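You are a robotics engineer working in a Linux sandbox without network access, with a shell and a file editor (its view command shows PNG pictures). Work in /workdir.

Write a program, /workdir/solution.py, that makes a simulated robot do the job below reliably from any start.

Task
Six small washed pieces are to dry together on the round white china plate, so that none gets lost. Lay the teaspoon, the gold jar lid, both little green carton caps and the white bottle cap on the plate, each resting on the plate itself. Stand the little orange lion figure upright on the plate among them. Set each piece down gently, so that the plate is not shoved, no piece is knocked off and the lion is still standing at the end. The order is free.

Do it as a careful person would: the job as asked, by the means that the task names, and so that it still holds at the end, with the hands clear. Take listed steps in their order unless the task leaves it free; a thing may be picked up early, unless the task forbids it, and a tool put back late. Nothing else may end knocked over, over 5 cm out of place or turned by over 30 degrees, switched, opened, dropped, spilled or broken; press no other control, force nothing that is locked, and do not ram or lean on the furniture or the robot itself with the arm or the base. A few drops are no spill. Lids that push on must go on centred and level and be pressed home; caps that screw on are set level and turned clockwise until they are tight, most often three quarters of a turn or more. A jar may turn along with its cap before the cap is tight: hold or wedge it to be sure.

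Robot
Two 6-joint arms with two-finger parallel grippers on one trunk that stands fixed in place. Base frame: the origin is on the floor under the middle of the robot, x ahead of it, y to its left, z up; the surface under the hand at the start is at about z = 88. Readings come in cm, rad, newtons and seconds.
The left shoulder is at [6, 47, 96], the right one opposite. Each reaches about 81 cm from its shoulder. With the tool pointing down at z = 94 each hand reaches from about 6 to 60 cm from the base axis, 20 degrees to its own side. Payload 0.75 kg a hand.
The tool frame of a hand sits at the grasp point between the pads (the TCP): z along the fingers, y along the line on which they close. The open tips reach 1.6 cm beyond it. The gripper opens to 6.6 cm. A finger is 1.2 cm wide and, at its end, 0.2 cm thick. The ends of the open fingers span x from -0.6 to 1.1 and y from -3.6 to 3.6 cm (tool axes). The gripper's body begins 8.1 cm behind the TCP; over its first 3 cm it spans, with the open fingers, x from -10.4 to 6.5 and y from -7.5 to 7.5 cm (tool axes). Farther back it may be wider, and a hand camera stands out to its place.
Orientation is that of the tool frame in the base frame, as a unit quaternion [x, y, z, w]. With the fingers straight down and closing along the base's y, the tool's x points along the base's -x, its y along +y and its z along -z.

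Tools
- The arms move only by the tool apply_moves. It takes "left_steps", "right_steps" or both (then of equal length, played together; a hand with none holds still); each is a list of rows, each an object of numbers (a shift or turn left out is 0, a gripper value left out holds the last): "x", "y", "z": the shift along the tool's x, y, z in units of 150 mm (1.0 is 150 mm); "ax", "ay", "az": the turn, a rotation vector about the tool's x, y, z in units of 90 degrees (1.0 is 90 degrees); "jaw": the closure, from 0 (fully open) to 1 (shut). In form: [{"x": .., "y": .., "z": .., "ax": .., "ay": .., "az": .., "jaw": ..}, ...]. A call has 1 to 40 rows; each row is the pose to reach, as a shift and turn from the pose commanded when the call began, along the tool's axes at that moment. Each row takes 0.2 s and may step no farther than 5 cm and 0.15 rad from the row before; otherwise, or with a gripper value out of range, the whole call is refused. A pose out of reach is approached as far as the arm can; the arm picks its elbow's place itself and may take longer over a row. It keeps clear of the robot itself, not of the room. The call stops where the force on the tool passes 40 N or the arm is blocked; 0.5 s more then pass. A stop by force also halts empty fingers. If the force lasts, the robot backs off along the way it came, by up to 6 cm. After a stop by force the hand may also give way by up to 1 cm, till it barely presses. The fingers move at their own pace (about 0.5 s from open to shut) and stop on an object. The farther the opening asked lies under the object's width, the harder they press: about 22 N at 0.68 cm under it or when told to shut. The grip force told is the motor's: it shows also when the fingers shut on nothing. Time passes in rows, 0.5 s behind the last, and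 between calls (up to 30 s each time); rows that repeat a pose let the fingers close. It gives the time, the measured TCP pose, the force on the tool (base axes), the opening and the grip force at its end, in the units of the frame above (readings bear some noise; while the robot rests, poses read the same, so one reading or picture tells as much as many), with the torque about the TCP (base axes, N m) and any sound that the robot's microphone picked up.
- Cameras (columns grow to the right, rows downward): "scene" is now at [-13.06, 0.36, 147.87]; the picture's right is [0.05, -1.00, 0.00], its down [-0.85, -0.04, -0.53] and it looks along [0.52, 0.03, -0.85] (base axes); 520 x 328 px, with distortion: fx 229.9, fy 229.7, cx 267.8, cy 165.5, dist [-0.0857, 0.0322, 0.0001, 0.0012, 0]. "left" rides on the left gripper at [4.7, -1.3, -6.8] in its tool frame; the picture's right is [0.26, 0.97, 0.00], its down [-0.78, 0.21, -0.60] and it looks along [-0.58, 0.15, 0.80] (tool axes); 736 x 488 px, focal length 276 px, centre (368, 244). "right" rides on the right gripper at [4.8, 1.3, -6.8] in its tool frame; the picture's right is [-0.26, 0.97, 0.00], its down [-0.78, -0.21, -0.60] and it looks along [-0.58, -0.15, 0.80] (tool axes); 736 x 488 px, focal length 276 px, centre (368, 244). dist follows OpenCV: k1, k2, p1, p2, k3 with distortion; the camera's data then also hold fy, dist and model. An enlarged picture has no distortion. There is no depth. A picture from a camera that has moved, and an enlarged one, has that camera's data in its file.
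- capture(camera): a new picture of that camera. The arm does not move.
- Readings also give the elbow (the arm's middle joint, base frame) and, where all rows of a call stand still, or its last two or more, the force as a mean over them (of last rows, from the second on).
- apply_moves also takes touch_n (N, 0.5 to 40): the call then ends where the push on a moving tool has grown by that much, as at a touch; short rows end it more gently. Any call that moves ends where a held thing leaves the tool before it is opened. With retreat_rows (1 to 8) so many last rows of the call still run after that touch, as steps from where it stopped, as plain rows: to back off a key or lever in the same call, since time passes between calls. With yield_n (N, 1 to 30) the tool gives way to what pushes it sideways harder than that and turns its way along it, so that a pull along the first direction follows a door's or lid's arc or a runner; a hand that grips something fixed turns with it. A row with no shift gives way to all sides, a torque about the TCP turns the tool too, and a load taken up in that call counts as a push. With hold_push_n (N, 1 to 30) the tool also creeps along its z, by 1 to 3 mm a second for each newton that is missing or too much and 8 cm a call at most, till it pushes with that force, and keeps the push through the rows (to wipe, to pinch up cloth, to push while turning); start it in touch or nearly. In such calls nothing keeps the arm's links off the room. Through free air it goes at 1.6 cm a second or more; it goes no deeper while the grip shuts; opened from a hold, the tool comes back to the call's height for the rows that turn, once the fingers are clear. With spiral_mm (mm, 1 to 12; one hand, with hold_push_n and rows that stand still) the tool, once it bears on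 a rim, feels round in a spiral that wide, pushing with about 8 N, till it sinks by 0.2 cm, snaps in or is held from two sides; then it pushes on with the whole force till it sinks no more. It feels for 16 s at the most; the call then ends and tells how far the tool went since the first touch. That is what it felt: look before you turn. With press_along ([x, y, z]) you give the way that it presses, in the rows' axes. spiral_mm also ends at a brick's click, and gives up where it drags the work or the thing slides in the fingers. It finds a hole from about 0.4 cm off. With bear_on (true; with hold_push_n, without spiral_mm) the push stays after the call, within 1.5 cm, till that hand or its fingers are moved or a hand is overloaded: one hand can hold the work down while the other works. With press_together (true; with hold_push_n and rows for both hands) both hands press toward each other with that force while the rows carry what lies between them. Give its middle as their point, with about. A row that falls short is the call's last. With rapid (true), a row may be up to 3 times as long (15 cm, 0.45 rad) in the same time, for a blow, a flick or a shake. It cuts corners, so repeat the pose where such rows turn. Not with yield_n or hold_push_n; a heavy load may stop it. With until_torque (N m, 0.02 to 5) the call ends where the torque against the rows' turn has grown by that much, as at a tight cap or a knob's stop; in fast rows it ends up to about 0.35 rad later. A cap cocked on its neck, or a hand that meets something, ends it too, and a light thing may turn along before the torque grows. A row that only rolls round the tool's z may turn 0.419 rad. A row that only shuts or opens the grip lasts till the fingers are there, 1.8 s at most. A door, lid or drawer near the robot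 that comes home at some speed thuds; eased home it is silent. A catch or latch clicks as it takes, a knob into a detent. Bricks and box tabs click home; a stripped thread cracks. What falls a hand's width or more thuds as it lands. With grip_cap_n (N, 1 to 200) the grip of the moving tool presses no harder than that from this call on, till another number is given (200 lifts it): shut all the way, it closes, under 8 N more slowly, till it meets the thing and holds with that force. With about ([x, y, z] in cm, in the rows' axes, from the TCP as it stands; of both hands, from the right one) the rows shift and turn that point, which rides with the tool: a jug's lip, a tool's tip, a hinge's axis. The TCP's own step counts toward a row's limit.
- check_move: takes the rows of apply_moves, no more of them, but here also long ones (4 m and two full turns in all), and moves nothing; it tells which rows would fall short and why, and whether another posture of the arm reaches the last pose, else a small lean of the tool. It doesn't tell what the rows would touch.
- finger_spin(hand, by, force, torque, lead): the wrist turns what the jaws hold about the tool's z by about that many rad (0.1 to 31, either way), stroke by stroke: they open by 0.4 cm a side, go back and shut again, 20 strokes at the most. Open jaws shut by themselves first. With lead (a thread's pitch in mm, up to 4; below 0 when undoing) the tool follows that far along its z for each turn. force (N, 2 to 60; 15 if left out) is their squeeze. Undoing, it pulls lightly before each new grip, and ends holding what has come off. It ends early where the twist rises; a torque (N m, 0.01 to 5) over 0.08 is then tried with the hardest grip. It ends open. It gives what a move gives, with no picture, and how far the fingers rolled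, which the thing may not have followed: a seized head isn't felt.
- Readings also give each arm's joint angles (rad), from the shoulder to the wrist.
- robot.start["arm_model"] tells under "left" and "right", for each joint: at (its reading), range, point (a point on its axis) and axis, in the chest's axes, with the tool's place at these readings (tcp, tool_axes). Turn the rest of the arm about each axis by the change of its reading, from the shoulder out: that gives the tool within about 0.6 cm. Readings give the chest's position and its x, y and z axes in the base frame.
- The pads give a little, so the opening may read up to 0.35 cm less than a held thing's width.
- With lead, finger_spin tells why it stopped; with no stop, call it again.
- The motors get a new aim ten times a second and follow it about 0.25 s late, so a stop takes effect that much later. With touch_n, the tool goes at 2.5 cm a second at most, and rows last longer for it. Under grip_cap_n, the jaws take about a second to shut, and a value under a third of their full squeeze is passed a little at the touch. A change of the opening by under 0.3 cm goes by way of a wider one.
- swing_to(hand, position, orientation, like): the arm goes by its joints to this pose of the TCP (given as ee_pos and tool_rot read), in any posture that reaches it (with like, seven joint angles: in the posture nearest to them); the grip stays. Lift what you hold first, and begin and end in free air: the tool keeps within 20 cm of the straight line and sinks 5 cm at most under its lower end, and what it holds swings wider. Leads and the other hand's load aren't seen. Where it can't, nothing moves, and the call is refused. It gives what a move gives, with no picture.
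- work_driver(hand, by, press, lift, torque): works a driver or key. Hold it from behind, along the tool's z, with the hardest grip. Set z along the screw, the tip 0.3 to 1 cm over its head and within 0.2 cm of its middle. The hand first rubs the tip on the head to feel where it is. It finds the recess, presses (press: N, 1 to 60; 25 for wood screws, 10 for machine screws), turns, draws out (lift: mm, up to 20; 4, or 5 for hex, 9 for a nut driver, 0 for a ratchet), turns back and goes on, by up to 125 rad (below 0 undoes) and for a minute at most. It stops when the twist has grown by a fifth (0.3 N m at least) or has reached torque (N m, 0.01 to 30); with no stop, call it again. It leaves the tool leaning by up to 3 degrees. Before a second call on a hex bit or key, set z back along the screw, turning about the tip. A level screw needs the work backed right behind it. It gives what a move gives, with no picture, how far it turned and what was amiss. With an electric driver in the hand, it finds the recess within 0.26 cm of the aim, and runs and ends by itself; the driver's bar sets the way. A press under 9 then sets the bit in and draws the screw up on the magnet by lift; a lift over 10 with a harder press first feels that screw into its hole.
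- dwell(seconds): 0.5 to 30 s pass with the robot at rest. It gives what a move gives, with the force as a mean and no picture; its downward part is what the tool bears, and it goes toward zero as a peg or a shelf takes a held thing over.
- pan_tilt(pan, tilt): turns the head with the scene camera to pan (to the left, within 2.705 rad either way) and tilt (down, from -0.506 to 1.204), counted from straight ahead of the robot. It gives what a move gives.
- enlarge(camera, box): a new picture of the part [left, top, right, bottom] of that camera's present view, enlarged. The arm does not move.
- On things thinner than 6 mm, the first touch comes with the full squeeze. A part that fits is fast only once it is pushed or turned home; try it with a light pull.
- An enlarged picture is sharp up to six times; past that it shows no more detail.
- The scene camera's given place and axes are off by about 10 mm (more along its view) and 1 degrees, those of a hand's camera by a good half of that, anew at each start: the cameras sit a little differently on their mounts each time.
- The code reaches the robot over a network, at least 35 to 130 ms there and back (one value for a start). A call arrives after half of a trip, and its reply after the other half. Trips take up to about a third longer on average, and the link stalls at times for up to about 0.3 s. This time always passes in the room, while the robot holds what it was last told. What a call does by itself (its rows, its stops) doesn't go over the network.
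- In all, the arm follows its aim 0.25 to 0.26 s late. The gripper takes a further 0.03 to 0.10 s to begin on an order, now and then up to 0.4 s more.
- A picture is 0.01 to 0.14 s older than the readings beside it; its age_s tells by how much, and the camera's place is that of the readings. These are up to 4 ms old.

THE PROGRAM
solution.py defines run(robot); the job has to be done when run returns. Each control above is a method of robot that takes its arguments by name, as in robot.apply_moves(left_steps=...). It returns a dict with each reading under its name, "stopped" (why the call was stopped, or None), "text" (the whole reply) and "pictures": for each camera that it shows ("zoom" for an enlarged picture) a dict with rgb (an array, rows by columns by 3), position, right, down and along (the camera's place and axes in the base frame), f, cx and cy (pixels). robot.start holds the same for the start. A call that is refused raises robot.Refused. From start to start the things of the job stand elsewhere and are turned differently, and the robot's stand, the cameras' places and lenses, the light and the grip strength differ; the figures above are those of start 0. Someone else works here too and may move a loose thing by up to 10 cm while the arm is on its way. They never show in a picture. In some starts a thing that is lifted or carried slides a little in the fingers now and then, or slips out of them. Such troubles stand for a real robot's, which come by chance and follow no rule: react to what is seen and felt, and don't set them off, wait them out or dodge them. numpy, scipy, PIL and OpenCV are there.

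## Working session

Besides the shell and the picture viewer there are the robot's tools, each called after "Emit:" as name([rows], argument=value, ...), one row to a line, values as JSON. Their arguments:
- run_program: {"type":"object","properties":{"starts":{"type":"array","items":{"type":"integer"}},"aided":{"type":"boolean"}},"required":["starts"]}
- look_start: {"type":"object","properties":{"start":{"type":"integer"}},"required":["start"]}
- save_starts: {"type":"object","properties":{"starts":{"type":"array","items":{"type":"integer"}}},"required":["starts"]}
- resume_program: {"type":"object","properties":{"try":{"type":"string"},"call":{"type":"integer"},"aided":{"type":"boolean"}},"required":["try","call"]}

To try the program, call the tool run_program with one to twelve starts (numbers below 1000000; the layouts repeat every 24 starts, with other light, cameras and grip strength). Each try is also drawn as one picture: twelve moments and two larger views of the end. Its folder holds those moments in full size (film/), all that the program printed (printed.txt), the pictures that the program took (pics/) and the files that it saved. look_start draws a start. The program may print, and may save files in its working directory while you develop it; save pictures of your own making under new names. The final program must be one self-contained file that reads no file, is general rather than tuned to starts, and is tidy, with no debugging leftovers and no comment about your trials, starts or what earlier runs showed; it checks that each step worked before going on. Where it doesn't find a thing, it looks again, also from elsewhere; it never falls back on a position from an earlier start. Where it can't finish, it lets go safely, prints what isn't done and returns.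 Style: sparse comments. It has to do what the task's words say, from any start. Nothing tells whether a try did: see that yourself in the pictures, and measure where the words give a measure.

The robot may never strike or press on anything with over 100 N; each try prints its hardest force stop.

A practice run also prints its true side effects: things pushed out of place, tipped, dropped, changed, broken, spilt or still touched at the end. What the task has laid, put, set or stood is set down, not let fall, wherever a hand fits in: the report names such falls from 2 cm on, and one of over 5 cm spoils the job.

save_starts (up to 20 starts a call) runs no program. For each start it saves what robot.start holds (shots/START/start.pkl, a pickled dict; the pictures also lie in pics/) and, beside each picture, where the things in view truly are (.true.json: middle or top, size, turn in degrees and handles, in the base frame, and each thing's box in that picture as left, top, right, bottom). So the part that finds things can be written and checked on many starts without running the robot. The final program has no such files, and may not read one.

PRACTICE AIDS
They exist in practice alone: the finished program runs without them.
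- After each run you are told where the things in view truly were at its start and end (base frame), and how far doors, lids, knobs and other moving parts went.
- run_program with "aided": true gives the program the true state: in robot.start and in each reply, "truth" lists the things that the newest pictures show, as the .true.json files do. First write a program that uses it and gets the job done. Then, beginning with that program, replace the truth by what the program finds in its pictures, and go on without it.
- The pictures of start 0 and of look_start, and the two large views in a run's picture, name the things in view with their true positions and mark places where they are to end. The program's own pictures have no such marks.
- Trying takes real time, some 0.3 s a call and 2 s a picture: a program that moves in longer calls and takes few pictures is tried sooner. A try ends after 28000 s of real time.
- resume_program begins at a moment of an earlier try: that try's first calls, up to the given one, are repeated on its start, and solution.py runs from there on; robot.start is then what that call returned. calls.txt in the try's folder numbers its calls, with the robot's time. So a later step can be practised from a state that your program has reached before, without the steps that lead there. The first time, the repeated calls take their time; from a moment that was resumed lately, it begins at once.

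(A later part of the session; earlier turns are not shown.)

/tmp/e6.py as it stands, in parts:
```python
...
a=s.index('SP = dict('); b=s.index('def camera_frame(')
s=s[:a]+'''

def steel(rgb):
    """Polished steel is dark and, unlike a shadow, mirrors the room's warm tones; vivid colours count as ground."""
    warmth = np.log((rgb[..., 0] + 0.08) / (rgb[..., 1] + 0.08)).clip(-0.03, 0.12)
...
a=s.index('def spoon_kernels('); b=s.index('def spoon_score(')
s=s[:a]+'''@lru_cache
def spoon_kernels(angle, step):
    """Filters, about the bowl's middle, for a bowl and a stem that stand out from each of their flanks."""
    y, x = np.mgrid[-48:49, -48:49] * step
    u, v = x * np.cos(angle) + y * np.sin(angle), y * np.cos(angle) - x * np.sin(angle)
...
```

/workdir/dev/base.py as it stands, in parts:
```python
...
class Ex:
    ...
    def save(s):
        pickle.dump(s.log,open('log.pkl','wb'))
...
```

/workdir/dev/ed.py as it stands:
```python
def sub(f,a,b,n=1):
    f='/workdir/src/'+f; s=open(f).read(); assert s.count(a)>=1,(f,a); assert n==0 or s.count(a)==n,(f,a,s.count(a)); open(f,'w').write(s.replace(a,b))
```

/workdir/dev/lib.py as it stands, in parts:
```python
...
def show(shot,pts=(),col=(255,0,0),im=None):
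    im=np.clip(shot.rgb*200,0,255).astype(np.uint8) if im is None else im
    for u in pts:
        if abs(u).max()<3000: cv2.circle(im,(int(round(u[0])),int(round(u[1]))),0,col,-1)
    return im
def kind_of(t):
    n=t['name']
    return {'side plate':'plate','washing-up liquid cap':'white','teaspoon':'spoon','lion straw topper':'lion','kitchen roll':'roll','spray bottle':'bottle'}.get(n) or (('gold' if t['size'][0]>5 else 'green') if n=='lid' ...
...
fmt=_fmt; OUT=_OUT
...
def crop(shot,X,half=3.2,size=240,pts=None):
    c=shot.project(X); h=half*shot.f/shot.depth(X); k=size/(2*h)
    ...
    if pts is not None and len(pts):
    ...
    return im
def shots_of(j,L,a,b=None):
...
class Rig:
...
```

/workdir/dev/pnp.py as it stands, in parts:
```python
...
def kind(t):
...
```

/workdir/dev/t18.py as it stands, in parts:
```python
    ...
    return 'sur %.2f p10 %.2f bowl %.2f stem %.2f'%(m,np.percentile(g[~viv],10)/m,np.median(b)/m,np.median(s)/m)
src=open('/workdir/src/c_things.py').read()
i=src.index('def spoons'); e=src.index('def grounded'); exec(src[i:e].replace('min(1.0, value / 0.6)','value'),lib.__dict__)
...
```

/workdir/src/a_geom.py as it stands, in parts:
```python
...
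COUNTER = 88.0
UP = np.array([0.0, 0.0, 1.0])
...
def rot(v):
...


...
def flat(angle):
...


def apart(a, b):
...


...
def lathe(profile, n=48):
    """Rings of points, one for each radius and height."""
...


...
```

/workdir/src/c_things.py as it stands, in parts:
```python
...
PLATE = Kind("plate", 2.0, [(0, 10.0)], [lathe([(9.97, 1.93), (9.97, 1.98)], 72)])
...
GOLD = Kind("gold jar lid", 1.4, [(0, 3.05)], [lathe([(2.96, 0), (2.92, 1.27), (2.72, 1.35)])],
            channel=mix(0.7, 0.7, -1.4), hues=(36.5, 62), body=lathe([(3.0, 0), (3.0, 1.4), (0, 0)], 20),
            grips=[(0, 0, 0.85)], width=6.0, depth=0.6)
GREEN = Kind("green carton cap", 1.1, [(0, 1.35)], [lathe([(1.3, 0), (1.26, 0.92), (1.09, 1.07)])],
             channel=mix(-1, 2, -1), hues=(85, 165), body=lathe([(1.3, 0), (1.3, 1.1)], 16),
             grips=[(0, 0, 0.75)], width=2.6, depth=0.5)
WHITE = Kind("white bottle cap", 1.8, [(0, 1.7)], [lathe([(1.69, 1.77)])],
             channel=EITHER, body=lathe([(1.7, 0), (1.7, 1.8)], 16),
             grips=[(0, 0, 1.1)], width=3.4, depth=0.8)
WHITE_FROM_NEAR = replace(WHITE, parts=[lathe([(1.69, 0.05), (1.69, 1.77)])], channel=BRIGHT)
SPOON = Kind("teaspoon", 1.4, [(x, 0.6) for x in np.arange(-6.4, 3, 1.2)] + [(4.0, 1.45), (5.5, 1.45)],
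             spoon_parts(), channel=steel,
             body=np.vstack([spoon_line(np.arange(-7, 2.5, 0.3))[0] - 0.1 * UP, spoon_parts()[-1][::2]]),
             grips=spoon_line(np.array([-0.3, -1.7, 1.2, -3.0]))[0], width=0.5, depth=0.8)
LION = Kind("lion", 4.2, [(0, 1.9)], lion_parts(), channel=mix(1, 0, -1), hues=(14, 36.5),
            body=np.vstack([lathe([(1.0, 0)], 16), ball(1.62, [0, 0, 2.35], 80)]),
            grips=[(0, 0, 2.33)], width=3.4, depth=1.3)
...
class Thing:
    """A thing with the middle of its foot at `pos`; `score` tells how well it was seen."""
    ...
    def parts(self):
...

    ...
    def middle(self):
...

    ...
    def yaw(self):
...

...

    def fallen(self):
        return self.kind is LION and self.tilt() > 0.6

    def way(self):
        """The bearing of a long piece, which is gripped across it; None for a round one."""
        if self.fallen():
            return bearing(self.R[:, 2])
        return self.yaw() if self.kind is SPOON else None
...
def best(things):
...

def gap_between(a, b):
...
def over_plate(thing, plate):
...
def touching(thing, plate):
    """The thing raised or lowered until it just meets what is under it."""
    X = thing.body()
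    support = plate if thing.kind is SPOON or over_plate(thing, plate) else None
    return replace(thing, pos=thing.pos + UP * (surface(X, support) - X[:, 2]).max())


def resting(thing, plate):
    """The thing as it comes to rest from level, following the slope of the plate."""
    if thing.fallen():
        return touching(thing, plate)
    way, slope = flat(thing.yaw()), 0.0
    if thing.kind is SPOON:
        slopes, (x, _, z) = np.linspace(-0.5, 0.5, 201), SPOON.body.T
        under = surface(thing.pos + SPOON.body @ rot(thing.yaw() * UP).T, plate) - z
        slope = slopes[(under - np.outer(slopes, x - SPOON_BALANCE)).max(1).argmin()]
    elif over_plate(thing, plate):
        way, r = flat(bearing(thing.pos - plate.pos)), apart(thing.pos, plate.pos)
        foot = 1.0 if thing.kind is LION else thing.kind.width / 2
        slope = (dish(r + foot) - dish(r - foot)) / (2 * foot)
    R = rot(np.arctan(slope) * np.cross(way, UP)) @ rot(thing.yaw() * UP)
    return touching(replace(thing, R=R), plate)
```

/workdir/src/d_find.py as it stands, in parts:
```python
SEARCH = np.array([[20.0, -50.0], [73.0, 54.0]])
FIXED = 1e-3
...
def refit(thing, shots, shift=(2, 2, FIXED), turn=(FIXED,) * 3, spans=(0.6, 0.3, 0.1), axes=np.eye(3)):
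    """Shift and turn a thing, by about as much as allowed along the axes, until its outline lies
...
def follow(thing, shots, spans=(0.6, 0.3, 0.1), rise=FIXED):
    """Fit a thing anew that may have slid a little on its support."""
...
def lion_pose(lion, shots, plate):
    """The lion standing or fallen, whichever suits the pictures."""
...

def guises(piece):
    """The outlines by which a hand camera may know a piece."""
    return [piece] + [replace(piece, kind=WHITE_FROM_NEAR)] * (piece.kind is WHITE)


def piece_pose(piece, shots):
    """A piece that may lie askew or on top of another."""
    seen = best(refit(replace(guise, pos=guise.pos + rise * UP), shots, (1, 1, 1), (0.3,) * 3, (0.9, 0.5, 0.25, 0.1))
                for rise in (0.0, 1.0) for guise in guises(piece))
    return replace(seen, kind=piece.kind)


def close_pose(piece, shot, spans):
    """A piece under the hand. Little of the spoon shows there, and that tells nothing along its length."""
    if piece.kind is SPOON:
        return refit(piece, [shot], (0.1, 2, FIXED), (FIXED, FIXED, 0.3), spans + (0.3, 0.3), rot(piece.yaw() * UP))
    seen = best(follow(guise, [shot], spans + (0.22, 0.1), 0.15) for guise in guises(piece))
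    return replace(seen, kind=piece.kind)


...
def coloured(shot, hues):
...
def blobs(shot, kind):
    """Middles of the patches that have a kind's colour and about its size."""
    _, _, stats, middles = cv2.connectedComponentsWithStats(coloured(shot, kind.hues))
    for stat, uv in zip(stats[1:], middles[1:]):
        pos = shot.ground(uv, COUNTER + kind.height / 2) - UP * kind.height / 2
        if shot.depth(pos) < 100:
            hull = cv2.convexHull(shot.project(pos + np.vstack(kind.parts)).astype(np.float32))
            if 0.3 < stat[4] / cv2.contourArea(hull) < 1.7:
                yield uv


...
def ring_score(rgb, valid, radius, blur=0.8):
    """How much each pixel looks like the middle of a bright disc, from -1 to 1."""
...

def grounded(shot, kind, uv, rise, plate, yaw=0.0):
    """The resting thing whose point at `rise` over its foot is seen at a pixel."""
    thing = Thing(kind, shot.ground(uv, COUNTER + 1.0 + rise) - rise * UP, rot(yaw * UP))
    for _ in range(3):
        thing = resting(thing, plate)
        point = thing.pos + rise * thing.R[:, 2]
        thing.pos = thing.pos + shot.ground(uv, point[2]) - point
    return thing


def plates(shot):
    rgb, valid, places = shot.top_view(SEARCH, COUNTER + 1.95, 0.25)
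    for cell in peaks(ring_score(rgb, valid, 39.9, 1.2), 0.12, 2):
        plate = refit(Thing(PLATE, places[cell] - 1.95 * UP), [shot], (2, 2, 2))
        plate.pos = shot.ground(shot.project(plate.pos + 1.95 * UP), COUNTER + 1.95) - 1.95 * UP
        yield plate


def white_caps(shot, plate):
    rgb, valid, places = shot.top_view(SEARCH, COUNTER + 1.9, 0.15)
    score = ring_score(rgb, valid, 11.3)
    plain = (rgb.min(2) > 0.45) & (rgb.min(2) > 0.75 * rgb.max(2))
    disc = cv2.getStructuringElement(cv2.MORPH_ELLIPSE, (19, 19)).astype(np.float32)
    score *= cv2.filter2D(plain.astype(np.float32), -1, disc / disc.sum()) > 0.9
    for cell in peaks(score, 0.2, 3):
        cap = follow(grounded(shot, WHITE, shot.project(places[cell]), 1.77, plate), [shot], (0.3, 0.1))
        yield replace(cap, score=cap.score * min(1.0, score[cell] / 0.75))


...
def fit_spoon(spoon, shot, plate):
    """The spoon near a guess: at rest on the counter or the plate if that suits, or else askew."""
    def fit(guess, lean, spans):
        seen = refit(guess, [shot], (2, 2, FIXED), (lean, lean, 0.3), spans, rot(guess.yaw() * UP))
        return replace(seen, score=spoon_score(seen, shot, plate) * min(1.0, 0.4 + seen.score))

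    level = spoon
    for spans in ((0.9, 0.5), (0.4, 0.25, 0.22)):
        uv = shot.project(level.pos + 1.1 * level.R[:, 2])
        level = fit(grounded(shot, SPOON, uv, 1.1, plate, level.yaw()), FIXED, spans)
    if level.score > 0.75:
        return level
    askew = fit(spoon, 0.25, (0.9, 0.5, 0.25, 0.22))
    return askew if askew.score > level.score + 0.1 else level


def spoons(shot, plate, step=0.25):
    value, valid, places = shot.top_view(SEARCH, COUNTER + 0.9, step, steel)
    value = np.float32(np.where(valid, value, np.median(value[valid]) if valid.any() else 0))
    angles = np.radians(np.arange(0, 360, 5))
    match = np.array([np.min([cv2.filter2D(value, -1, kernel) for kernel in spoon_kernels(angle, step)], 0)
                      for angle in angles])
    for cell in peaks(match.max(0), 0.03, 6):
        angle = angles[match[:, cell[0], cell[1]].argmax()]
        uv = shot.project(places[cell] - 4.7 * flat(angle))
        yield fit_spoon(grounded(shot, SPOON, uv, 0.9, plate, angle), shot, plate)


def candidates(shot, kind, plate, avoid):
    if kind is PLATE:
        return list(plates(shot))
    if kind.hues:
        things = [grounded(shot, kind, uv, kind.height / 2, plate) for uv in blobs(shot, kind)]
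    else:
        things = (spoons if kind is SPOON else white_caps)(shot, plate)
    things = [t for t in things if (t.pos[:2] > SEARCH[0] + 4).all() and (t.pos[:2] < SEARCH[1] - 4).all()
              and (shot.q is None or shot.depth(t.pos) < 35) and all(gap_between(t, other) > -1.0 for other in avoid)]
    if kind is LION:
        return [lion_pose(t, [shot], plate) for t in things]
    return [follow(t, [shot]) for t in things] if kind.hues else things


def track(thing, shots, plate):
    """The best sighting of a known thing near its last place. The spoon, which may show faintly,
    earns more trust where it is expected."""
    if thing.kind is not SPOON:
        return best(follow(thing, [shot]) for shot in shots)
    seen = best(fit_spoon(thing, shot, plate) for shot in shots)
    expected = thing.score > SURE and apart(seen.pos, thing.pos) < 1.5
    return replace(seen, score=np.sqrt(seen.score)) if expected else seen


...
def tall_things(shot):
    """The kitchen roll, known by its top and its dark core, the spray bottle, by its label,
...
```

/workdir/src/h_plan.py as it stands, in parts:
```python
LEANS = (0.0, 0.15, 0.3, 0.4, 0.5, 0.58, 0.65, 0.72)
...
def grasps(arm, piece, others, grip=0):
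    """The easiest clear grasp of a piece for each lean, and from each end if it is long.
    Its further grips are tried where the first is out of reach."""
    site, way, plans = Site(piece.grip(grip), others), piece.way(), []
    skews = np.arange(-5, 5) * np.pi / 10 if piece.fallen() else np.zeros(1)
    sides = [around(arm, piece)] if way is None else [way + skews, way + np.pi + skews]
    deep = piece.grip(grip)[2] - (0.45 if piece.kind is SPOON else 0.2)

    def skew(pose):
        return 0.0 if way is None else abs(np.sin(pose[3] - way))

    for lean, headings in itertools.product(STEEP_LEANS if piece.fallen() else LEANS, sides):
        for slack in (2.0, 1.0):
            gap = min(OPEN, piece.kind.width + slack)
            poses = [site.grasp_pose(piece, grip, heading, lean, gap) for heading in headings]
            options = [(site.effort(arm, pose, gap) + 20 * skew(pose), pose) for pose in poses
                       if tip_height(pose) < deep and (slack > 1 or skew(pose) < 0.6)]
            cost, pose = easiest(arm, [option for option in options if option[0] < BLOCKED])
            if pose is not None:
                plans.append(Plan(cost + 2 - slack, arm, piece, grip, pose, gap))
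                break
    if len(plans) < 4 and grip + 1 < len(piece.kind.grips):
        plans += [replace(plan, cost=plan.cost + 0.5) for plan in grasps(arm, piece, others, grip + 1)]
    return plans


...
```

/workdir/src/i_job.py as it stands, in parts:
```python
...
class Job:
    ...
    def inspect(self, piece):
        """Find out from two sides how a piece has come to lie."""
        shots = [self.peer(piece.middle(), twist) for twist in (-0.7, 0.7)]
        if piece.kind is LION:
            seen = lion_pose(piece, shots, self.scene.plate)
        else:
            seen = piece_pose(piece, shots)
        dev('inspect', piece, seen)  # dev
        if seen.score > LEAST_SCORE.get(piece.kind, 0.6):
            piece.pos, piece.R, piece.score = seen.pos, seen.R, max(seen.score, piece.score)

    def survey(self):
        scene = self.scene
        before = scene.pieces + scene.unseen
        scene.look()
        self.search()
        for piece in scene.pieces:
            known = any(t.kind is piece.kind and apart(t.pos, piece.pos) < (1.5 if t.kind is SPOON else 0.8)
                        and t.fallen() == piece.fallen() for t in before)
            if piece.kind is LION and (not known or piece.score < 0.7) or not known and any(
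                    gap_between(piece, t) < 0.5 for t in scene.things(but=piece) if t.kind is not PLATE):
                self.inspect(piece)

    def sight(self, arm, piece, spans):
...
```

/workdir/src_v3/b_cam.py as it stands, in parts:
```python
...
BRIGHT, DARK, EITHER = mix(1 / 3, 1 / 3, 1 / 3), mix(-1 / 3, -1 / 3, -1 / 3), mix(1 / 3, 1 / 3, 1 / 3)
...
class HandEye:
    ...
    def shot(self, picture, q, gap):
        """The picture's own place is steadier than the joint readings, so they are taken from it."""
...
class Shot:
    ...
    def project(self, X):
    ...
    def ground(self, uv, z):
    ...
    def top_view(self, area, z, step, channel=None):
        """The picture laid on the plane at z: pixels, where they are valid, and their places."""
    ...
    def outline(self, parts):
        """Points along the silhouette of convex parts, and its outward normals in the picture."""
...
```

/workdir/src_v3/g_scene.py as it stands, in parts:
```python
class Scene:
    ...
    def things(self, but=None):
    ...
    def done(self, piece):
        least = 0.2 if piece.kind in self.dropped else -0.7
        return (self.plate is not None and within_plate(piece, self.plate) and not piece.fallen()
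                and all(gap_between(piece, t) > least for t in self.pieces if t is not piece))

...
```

View /tmp/a.png

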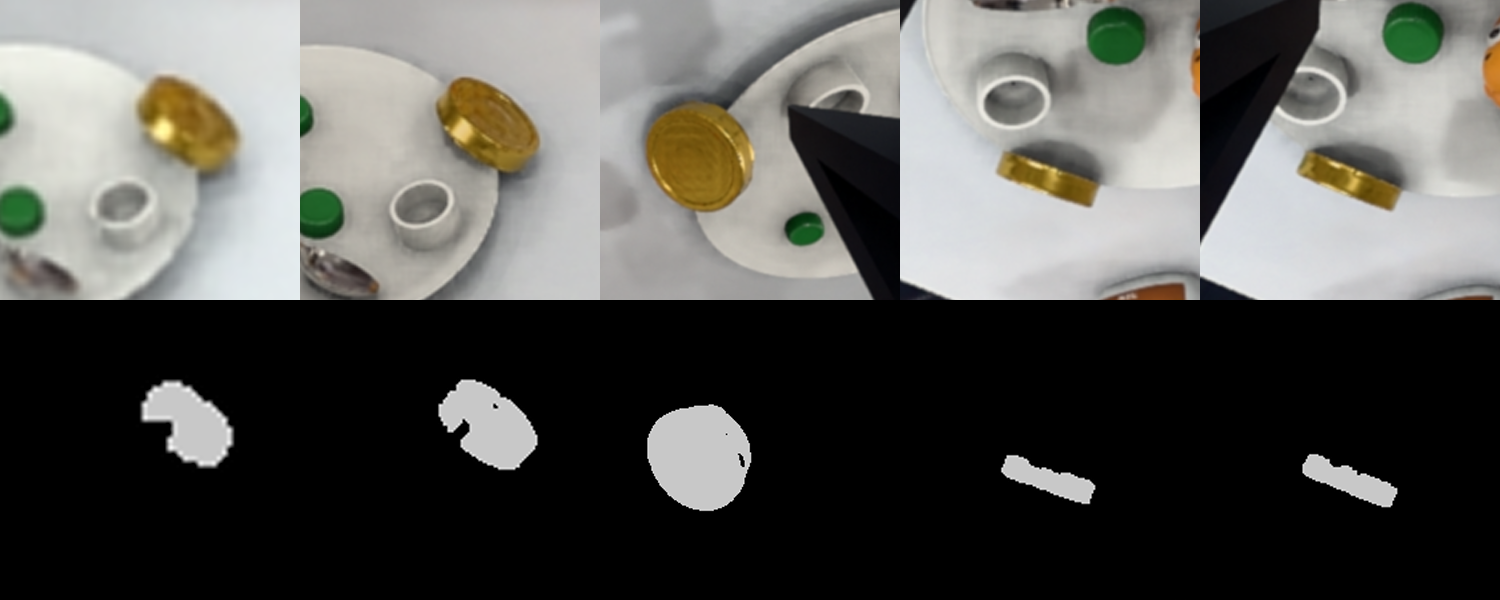

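```bash
cd /workdir/dev; export OMP_NUM_THREADS=1 OPENBLAS_NUM_THREADS=1; cp -r ../src ../src_v4; python - <<'E'
from ed import sub
sub('c_things.py','''WHITE_FROM_NEAR = replace(WHITE, parts=[lathe([(1.69, 0.05), (1.69, 1.77)])], channel=BRIGHT)
''','''WHITE_SILHOUETTE = replace(WHITE, parts=[lathe([(1.69, 0.05), (1.69, 1.77)])], channel=BRIGHT)
WHITE_HOLLOW = replace(WHITE, parts=[lathe([(1.33, 1.77)])], channel=DARK)
''')
sub('c_things.py','''    def fallen(self):
        return self.kind is LION and self.tilt() > 0.6

    def way(self):
        """The bearing of a long piece, which is gripped across it; None for a round one."""
        if self.fallen():
''','''    def askew(self):
        return self.kind is not SPOON and self.tilt() > 0.45

    def fallen(self):
        return self.kind is LION and self.askew()

    def way(self):
        """The bearing of a long or tilted piece, which is gripped across it; None for a round one."""
        if self.askew():
''')
sub('c_things.py','''    support = plate if thing.kind is SPOON or over_plate(thing, plate) else None
''','''    leans = thing.kind is SPOON or thing.askew() and not thing.fallen()
    support = plate if leans or over_plate(thing, plate) else None
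''')
sub('c_things.py','''    if thing.fallen():
        return touching(thing, plate)
''','''    if thing.askew():
        return touching(thing, plate)
''')
sub('d_find.py','''def guises(piece):
    """The outlines by which a hand camera may know a piece."""
    return [piece] + [replace(piece, kind=WHITE_FROM_NEAR)] * (piece.kind is WHITE)


def piece_pose(piece, shots):
    """A piece that may lie askew or on top of another."""
    seen = best(refit(replace(guise, pos=guise.pos + rise * UP), shots, (1, 1, 1), (0.3,) * 3, (0.9, 0.5, 0.25, 0.1))
                for rise in (0.0, 1.0) for guise in guises(piece))
    return replace(seen, kind=piece.kind)
''','''def any_guise(fit, piece, *arguments):
    """The best fit of a piece by any outline that it may show."""
    kinds = (WHITE, WHITE_SILHOUETTE, WHITE_HOLLOW) if piece.kind is WHITE else (piece.kind,)
    return replace(best(fit(replace(piece, kind=kind), *arguments) for kind in kinds), kind=piece.kind)


def piece_pose(piece, shots, plate):
    """A piece that may lie askew or on top of another, seen from two sides."""
    level = resting(replace(piece, R=rot(piece.yaw() * UP)), plate)
    return best(any_guise(refit, guess, shots, (1, 1, 1), (0.3,) * 3, (0.9, 0.5, 0.25, 0.1))
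                for guess in (piece, level, replace(level, pos=level.pos + UP)))
''')
sub('d_find.py','''    seen = best(follow(guise, [shot], spans + (0.22, 0.1), 0.15) for guise in guises(piece))
    return replace(seen, kind=piece.kind)
''','''    return any_guise(follow, piece, [shot], spans + (0.22, 0.1), 0.15)
''')
sub('d_find.py','''    _, _, stats, middles = cv2.connectedComponentsWithStats(coloured(shot, kind.hues))
    for stat, uv in zip(stats[1:], middles[1:]):
        pos''','''    for patch in cv2.findContours(coloured(shot, kind.hues), cv2.RETR_EXTERNAL, cv2.CHAIN_APPROX_SIMPLE)[0]:
        moments = cv2.moments(cv2.convexHull(patch))
        uv = np.array([moments["m10"], moments["m01"]]) / moments["m00"]
        pos''')
sub('d_find.py','0.3 < stat[4] / cv2.contourArea(hull) < 1.7','0.3 < moments["m00"] / cv2.contourArea(hull) < 1.8')
sub('d_find.py','''def grounded(shot, kind, uv, rise, plate, yaw=0.0):
    """The resting thing whose point at `rise` over its foot is seen at a pixel."""
    thing = Thing(kind, shot.ground(uv, COUNTER + 1.0 + rise) - rise * UP, rot(yaw * UP))
''','''def grounded(shot, kind, uv, rise, plate, turn=(0, 0, 0)):
    """The resting thing whose point at `rise` along its axis is seen at a pixel."""
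    thing = Thing(kind, shot.ground(uv, COUNTER + 1.0 + rise) - rise * rot(turn)[:, 2], rot(turn))
''')
sub('d_find.py','plate, level.yaw()), FIXED','plate, level.yaw() * UP), FIXED')
sub('d_find.py','0.9, plate, angle), shot','0.9, plate, angle * UP), shot')
sub('d_find.py','''def plates(shot):''','''def fit_cap(cap, shot, plate):
    """A cap or lid near a guess: flat if that suits, or else leaning on something or on its edge."""
    level = any_guise(follow, cap, [shot], (0.3, 0.1) if cap.kind is WHITE else (0.6, 0.3, 0.1))
    if level.score > 0.75:
        return level
    uv, rise = shot.project(cap.middle()), cap.kind.height / 2
    tilted = best(any_guise(refit, grounded(shot, cap.kind, uv, rise, plate, tilt * flat(way)), [shot],
                            (2, 2, FIXED), (0.2,) * 3, (0.9, 0.5, 0.25, 0.1))
                  for tilt in (0.6, 1.5) for way in np.arange(8) * np.pi / 4)
    return tilted if tilted.score > max(level.score + 0.15, 0.7) else level


def plates(shot):''')
sub('d_find.py','''    score = ring_score(rgb, valid, 11.3)
''','''    outer = ring_score(rgb, valid, 11.3)
    score = np.maximum(outer, np.minimum(-ring_score(rgb, valid, 8.7), 4 * outer))
''')
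sub('d_find.py','''        cap = follow(grounded(shot, WHITE, shot.project(places[cell]), 1.77, plate), [shot], (0.3, 0.1))
''','''        cap = fit_cap(grounded(shot, WHITE, shot.project(places[cell]), 1.77, plate), shot, plate)
''')
sub('d_find.py','return [follow(t, [shot]) for t in things] if kind.hues else things','return [fit_cap(t, shot, plate) for t in things] if kind.hues else things')
sub('d_find.py','return best(follow(thing, [shot]) for shot in shots)','return best(any_guise(follow, thing, [shot]) for shot in shots)')
sub('g_scene.py','and not piece.fallen()','and not piece.askew()')
sub('h_plan.py','STEEP_LEANS if piece.fallen() else LEANS','STEEP_LEANS if piece.askew() else LEANS')
sub('i_job.py','''        if piece.kind is LION:
            seen = lion_pose(piece, shots, self.scene.plate)
        else:
            seen = piece_pose(piece, shots)
''','''        seen = (lion_pose if piece.kind is LION else piece_pose)(piece, shots, self.scene.plate)
''')
sub('i_job.py','''                        and t.fallen() == piece.fallen() for t in before)
            if piece.kind is LION and (not known or piece.score < 0.7) or not known and any(
                    gap_between(piece, t) < 0.5 for t in scene.things(but=piece) if t.kind is not PLATE):
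                self.inspect(piece)
''','''                        and t.askew() == piece.askew() and t.score > 0 for t in before)
            crowded = any(gap_between(piece, t) < 0.5 for t in scene.things(but=piece) if t.kind is not PLATE)
            if piece.kind is LION and (not known or piece.score < 0.7) or not known and (crowded or piece.askew()):
                self.inspect(piece)
''')
E
cat > t60.py <<'E'
from lib import *
j=Rig('014_start33'); S=shots_of(j,j.L,370,395); pl=Thing(PLATE,np.array([41.07,5.01,88]))
for i,s in S:
    t0=time.time()
    print(i,'T' if s.q is None else 'H',[fmt(t) for k in (GOLD,WHITE) for t in candidates(s,k,pl,[]) if t.score>0.3],'%.1f'%(time.time()-t0))
    if s.q is None:
        rgb, valid, places = s.top_view(SEARCH, COUNTER + 2.7, 0.15); m=np.linalg.norm(places[...,:2]-[38.4,-1.05],axis=2)<0.35
        print('    ',[(r,round(float(ring_score(rgb,valid,r)[m].max()),2),round(float(ring_score(rgb,valid,r)[m].min()),2)) for r in (8,8.5,9,9.5,11.3,12)])
E
python t60.py
```

```text
371 T ['<gold 43.77,-4.21,90.48 yaw6 tilt37 s1.00>', '<white 24.46,42.87,88.00 yaw0 tilt0 s0.35>', '<white 59.03,-44.44,88.00 yaw0 tilt0 s0.42>'] 0.5
     [(8, -0.23, -0.84), (8.5, -0.21, -0.82), (9, -0.19, -0.76), (9.5, -0.17, -0.64), (11.3, 0.18, -0.08), (12, 0.38, -0.04)]
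372 T ['<white 35.05,11.06,91.43 yaw56 tilt106 s0.44>'] 0.7
     [(8, 0.0, -0.0), (8.5, 0.0, -0.0), (9, 0.0, -0.0), (9.5, 0.0, -0.0), (11.3, 0.0, -0.0), (12, 0.0, -0.0)]
373 T ['<gold 43.65,-4.22,90.47 yaw2 tilt35 s1.00>', '<white 38.28,-1.28,89.03 yaw-2 tilt14 s1.00>'] 0.6
     [(8, -0.19, -0.81), (8.5, -0.19, -0.77), (9, -0.18, -0.65), (9.5, -0.08, -0.46), (11.3, 0.41, -0.01), (12, 0.48, 0.13)]
374 T ['<gold 43.69,-4.20,90.46 yaw8 tilt35 s0.97>', '<white 60.36,-42.47,88.00 yaw0 tilt0 s0.36>', '<white 56.58,-43.67,88.90 yaw-0 tilt26 s0.41>'] 0.8
     [(8, 0.05, -0.15), (8.5, 0.08, -0.15), (9, 0.15, -0.13), (9.5, 0.2, -0.13), (11.3, 0.2, 0.05), (12, 0.19, 0.1)]
376 H ['<gold 44.25,-4.33,89.91 yaw7 tilt36 s0.94>', '<white 49.14,-5.20,90.01 yaw75 tilt106 s0.41>'] 0.7
379 H ['<white 36.70,2.79,90.73 yaw75 tilt113 s0.52>'] 0.8
381 H ['<gold 43.31,-3.15,90.60 yaw-1 tilt35 s0.77>'] 0.8
383 H [] 0.5
385 H ['<white 48.90,42.73,89.18 yaw7 tilt54 s0.57>'] 0.6
387 H ['<white 64.48,-11.30,89.76 yaw-49 tilt90 s0.67>', '<white 46.70,15.46,89.56 yaw-19 tilt77 s0.49>'] 0.7
390 H ['<gold 44.38,-4.44,90.14 yaw5 tilt30 s0.87>'] 1.5
392 H ['<gold 43.82,-4.88,90.39 yaw9 tilt32 s0.90>'] 0.7
394 T ['<gold 43.77,-4.22,90.47 yaw6 tilt38 s1.00>', '<white 24.45,42.86,88.00 yaw0 tilt0 s0.35>', '<white 38.35,-1.32,89.05 yaw-2 tilt14 s0.67>'] 0.4
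     [(8, -0.23, -0.84), (8.5, -0.21, -0.82), (9, -0.19, -0.76), (9.5, -0.17, -0.63), (11.3, 0.19, -0.07), (12, 0.39, -0.03)]
395 T [] 0.8
     [(8, 0.0, -0.0), (8.5, 0.0, -0.0), (9, -0.0, -0.0), (9.5, 0.0, -0.0), (11.3, 0.0, 0.0), (12, 0.0, -0.0)]
```

```bash
cd /workdir/dev; export OMP_NUM_THREADS=1 OPENBLAS_NUM_THREADS=1; python - <<'E'
from ed import sub
sub('c_things.py','lathe([(1.33, 1.77)])','lathe([(1.28, 1.77)])')
sub('d_find.py','''    outer = ring_score(rgb, valid, 11.3)
    score = np.maximum(outer, np.minimum(-ring_score(rgb, valid, 8.7), 4 * outer))
''','''    upturned = np.minimum(-ring_score(rgb, valid, 8.3), 2 * ring_score(rgb, valid, 12.0))
    score = np.maximum(ring_score(rgb, valid, 11.3), upturned)
''')
sub('d_find.py','''        cap = fit_cap(grounded(shot, WHITE, shot.project(places[cell]), 1.77, plate), shot, plate)
''','''        cap = any_guise(follow, grounded(shot, WHITE, shot.project(places[cell]), 1.77, plate), [shot], (0.3, 0.1))
''')
sub('d_find.py','''    """A cap or lid near a guess: flat if that suits, or else leaning on something or on its edge."""
    level = any_guise(follow, cap, [shot], (0.3, 0.1) if cap.kind is WHITE else (0.6, 0.3, 0.1))
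''','''    """A coloured cap or lid near a guess: flat if that suits, or else leaning on something or on its edge."""
    level = follow(cap, [shot])
''')
sub('d_find.py','''    tilted = best(any_guise(refit, grounded(shot, cap.kind, uv, rise, plate, tilt * flat(way)), [shot],
                            (2, 2, FIXED), (0.2,) * 3, (0.9, 0.5, 0.25, 0.1))
''','''    tilted = best(refit(grounded(shot, cap.kind, uv, rise, plate, tilt * flat(way)), [shot],
                        (2, 2, FIXED), (0.2,) * 3, (0.9, 0.5, 0.25, 0.1))
''')
E
python t60.py | grep -v '^   '; cat > t61.py <<'E'
from lib import *
# recall and false sightings of the round pieces and the lion in all pictures of some runs
K=dict(gold=GOLD,green=GREEN,white=WHITE,lion=LION)
for run in sys.argv[1:]:
    j=Rig(run); S=shots_of(j,j.L,38); tall=tall_things(S[0][1]); off=None; bad=[]; tilted=[]; n=0; mins={k:[] for k in K}
    T={}
    idx=dict(S); last={}
    for i,(nm,kw,d) in enumerate(j.L,1):
        if d.get('truth'):
            for k in list(K)+['plate']:
                ts=[t for t in d['truth'] if kind_of(t)==k]
                if ts and (k!='green' or len(ts)==2): last[k]=ts
        if i not in idx or nm=='enlarge' and j.L[i-2][0]!='enlarge': continue
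        s=idx[i]
        if off is None: off=best(plates(idx[41] if 41 in idx else s)).pos[:2]-last['plate'][0]['centre'][:2]
        pl=Thing(PLATE,np.r_[last['plate'][0]['centre'][:2]+off,88])
        for k,kind in K.items():
            if kind is LION and s.q is not None: continue
            for c in candidates(s,kind,pl,tall):
                e=min(apart(c.middle(),t['centre'][:2]+off) for t in last[k]); held=max(t['centre'][2] for t in last[k])>91.2 or s.q is not None and s.gap<6.3 and apart(s.hand[0],c.pos)<5
                if held: continue
                if c.score>0.45 and e>1.5: bad.append((i,'T' if s.q is None else 'H',fmt(c)))
                elif c.score>0.45 and c.askew(): tilted.append((i,'T' if s.q is None else 'H',fmt(c)))
    print(run,'false',bad,'tilted',tilted,flush=True)
E
python t61.py 013_start5 013_start8 013_start14 > /tmp/o1 & python t61.py 013_start17 013_start23 012_start10 >/tmp/o2; wait; cat /tmp/o1 /tmp/o2 | cut -c1-1200
```

```text
371 T ['<gold 43.77,-4.21,90.48 yaw6 tilt37 s1.00>', '<white 38.35,-1.31,89.03 yaw-2 tilt14 s0.87>', '<white 24.46,42.87,88.00 yaw0 tilt0 s0.35>'] 0.3
372 T [] 0.2
373 T ['<gold 43.65,-4.22,90.47 yaw2 tilt35 s1.00>', '<white 38.10,-1.29,89.03 yaw-2 tilt14 s0.69>'] 0.3
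374 T ['<gold 43.69,-4.20,90.46 yaw8 tilt35 s0.97>', '<white 60.36,-42.47,88.00 yaw0 tilt0 s0.36>'] 0.3
376 H ['<gold 44.25,-4.33,89.91 yaw7 tilt36 s0.94>'] 0.2
379 H [] 0.2
381 H ['<gold 43.31,-3.15,90.60 yaw-1 tilt35 s0.77>'] 0.3
383 H [] 0.2
385 H [] 0.2
387 H [] 0.2
390 H ['<gold 44.38,-4.44,90.14 yaw5 tilt30 s0.87>'] 0.3
392 H ['<gold 43.82,-4.88,90.39 yaw9 tilt32 s0.90>'] 0.3
394 T ['<gold 43.77,-4.22,90.47 yaw6 tilt38 s1.00>', '<white 38.35,-1.32,89.03 yaw-2 tilt14 s0.90>', '<white 24.45,42.86,88.00 yaw0 tilt0 s0.35>'] 0.2
395 T [] 0.1
013_start5 false [] tilted []
013_start8 false [(68, 'H', '<white 41.30,-40.65,88.00 yaw-0 tilt0 s0.49>'), (115, 'H', '<white 60.41,-10.62,88.00 yaw0 tilt0 s0.59>'), (167, 'H', '<gold 40.33,6.01,89.64 yaw10 tilt25 s0.70>')] tilted []
013_start14 false [(52, 'H', '<green 39.42,22.63,88.67 yaw1 tilt20 s1.00>'), (54, 'H', '<green 39.42,22.59,88.67 yaw0 tilt20 s1.00>'), (56, 'H', '<green 39.41,22.30,88.67 yaw-0 tilt19 s1.00>'), (70, 'H', '<gold 43.37,-2.55,90.38 yaw-1 tilt31 s0.85>')] tilted []
013_start17 false [(99, 'H', '<gold 52.22,-8.96,90.19 yaw7 tilt5 s0.75>'), (101, 'H', '<gold 52.23,-8.97,90.19 yaw-4 tilt5 s0.76>')] tilted []
013_start23 false [(68, 'H', '<white 37.98,-34.93,88.00 yaw-0 tilt0 s0.77>'), (70, 'H', '<white 55.59,-41.28,88.00 yaw-0 tilt0 s0.50>')] tilted [(149, 'H', '<green 42.85,0.72,89.61 yaw-0 tilt48 s0.82>')]
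012_start10 false [(71, 'H', '<white 63.22,-16.89,88.00 yaw-0 tilt0 s0.63>'), (80, 'H', '<white 64.36,-10.05,88.00 yaw-0 tilt0 s0.50>'), (136, 'H', '<gold 51.68,-5.77,89.59 yaw-8 tilt20 s0.98>'), (216, 'H', '<green 47.16,8.22,90.33 yaw7 tilt29 s0.81>')] tilted [(113, 'T', '<green 47.42,1.65,90.00 yaw6 tilt75 s0.86>'), (191, 'H', '<green 47.62,2.42,89.45 yaw13 tilt49 s0.72>'), (237, 'T', '<green 47.43,1.63,89.97 yaw5 tilt75 s0.95>')]
```

```bash
cd /workdir/dev; export OMP_NUM_THREADS=1 OPENBLAS_NUM_THREADS=1; cat > t62.py <<'E'
from lib import *
from PIL import Image
j=Rig('012_start10'); S=dict(shots_of(j,j.L,110,240)); ims=[]
pl=best(plates(S[114]))
for i in (113,114,237):
    s=S[i]; c=[t for t in candidates(s,GREEN,pl,[]) if apart(t.pos,[47.4,1.6])<3]
    if not c: continue
    c=c[0]; l=follow(grounded(s,GREEN,s.project(c.middle()),0.55,pl),[s]); print(i,fmt(c),fmt(l)); ims.append(crop(s,c.middle(),5,330,s.outline(c.parts())[0]))
Image.fromarray(np.hstack(ims)).save('/tmp/a.png')
E
python t62.py; grep -h seen ../runs/01[234]*/dev.txt | grep -o '<\(green\|gold\|white\)[^>]*>' | awk '{print $1, substr($NF,2,3)}' | sort | uniq -c | tr '\n' ';'
```

```text
113 <green 48.24,1.68,89.21 yaw8 tilt76 s0.90> <green 49.62,1.68,88.00 yaw-0 tilt0 s0.43>
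237 <green 48.23,1.65,89.21 yaw9 tilt76 s0.95> <green 49.56,1.65,88.00 yaw-0 tilt0 s0.48>
     91 <gold 0.0;      1 <gold 0.4;      9 <gold 0.5;      1 <gold 0.6;      3 <gold 0.7;     11 <gold 0.8;    116 <gold 0.9;    120 <gold 1.0;     22 <green 0.6;     17 <green 0.7;     47 <green 0.8;     25 <green 0.9;    593 <green 1.0;     45 <white 0.0;     56 <white 0.9;    251 <white 1.0;
```

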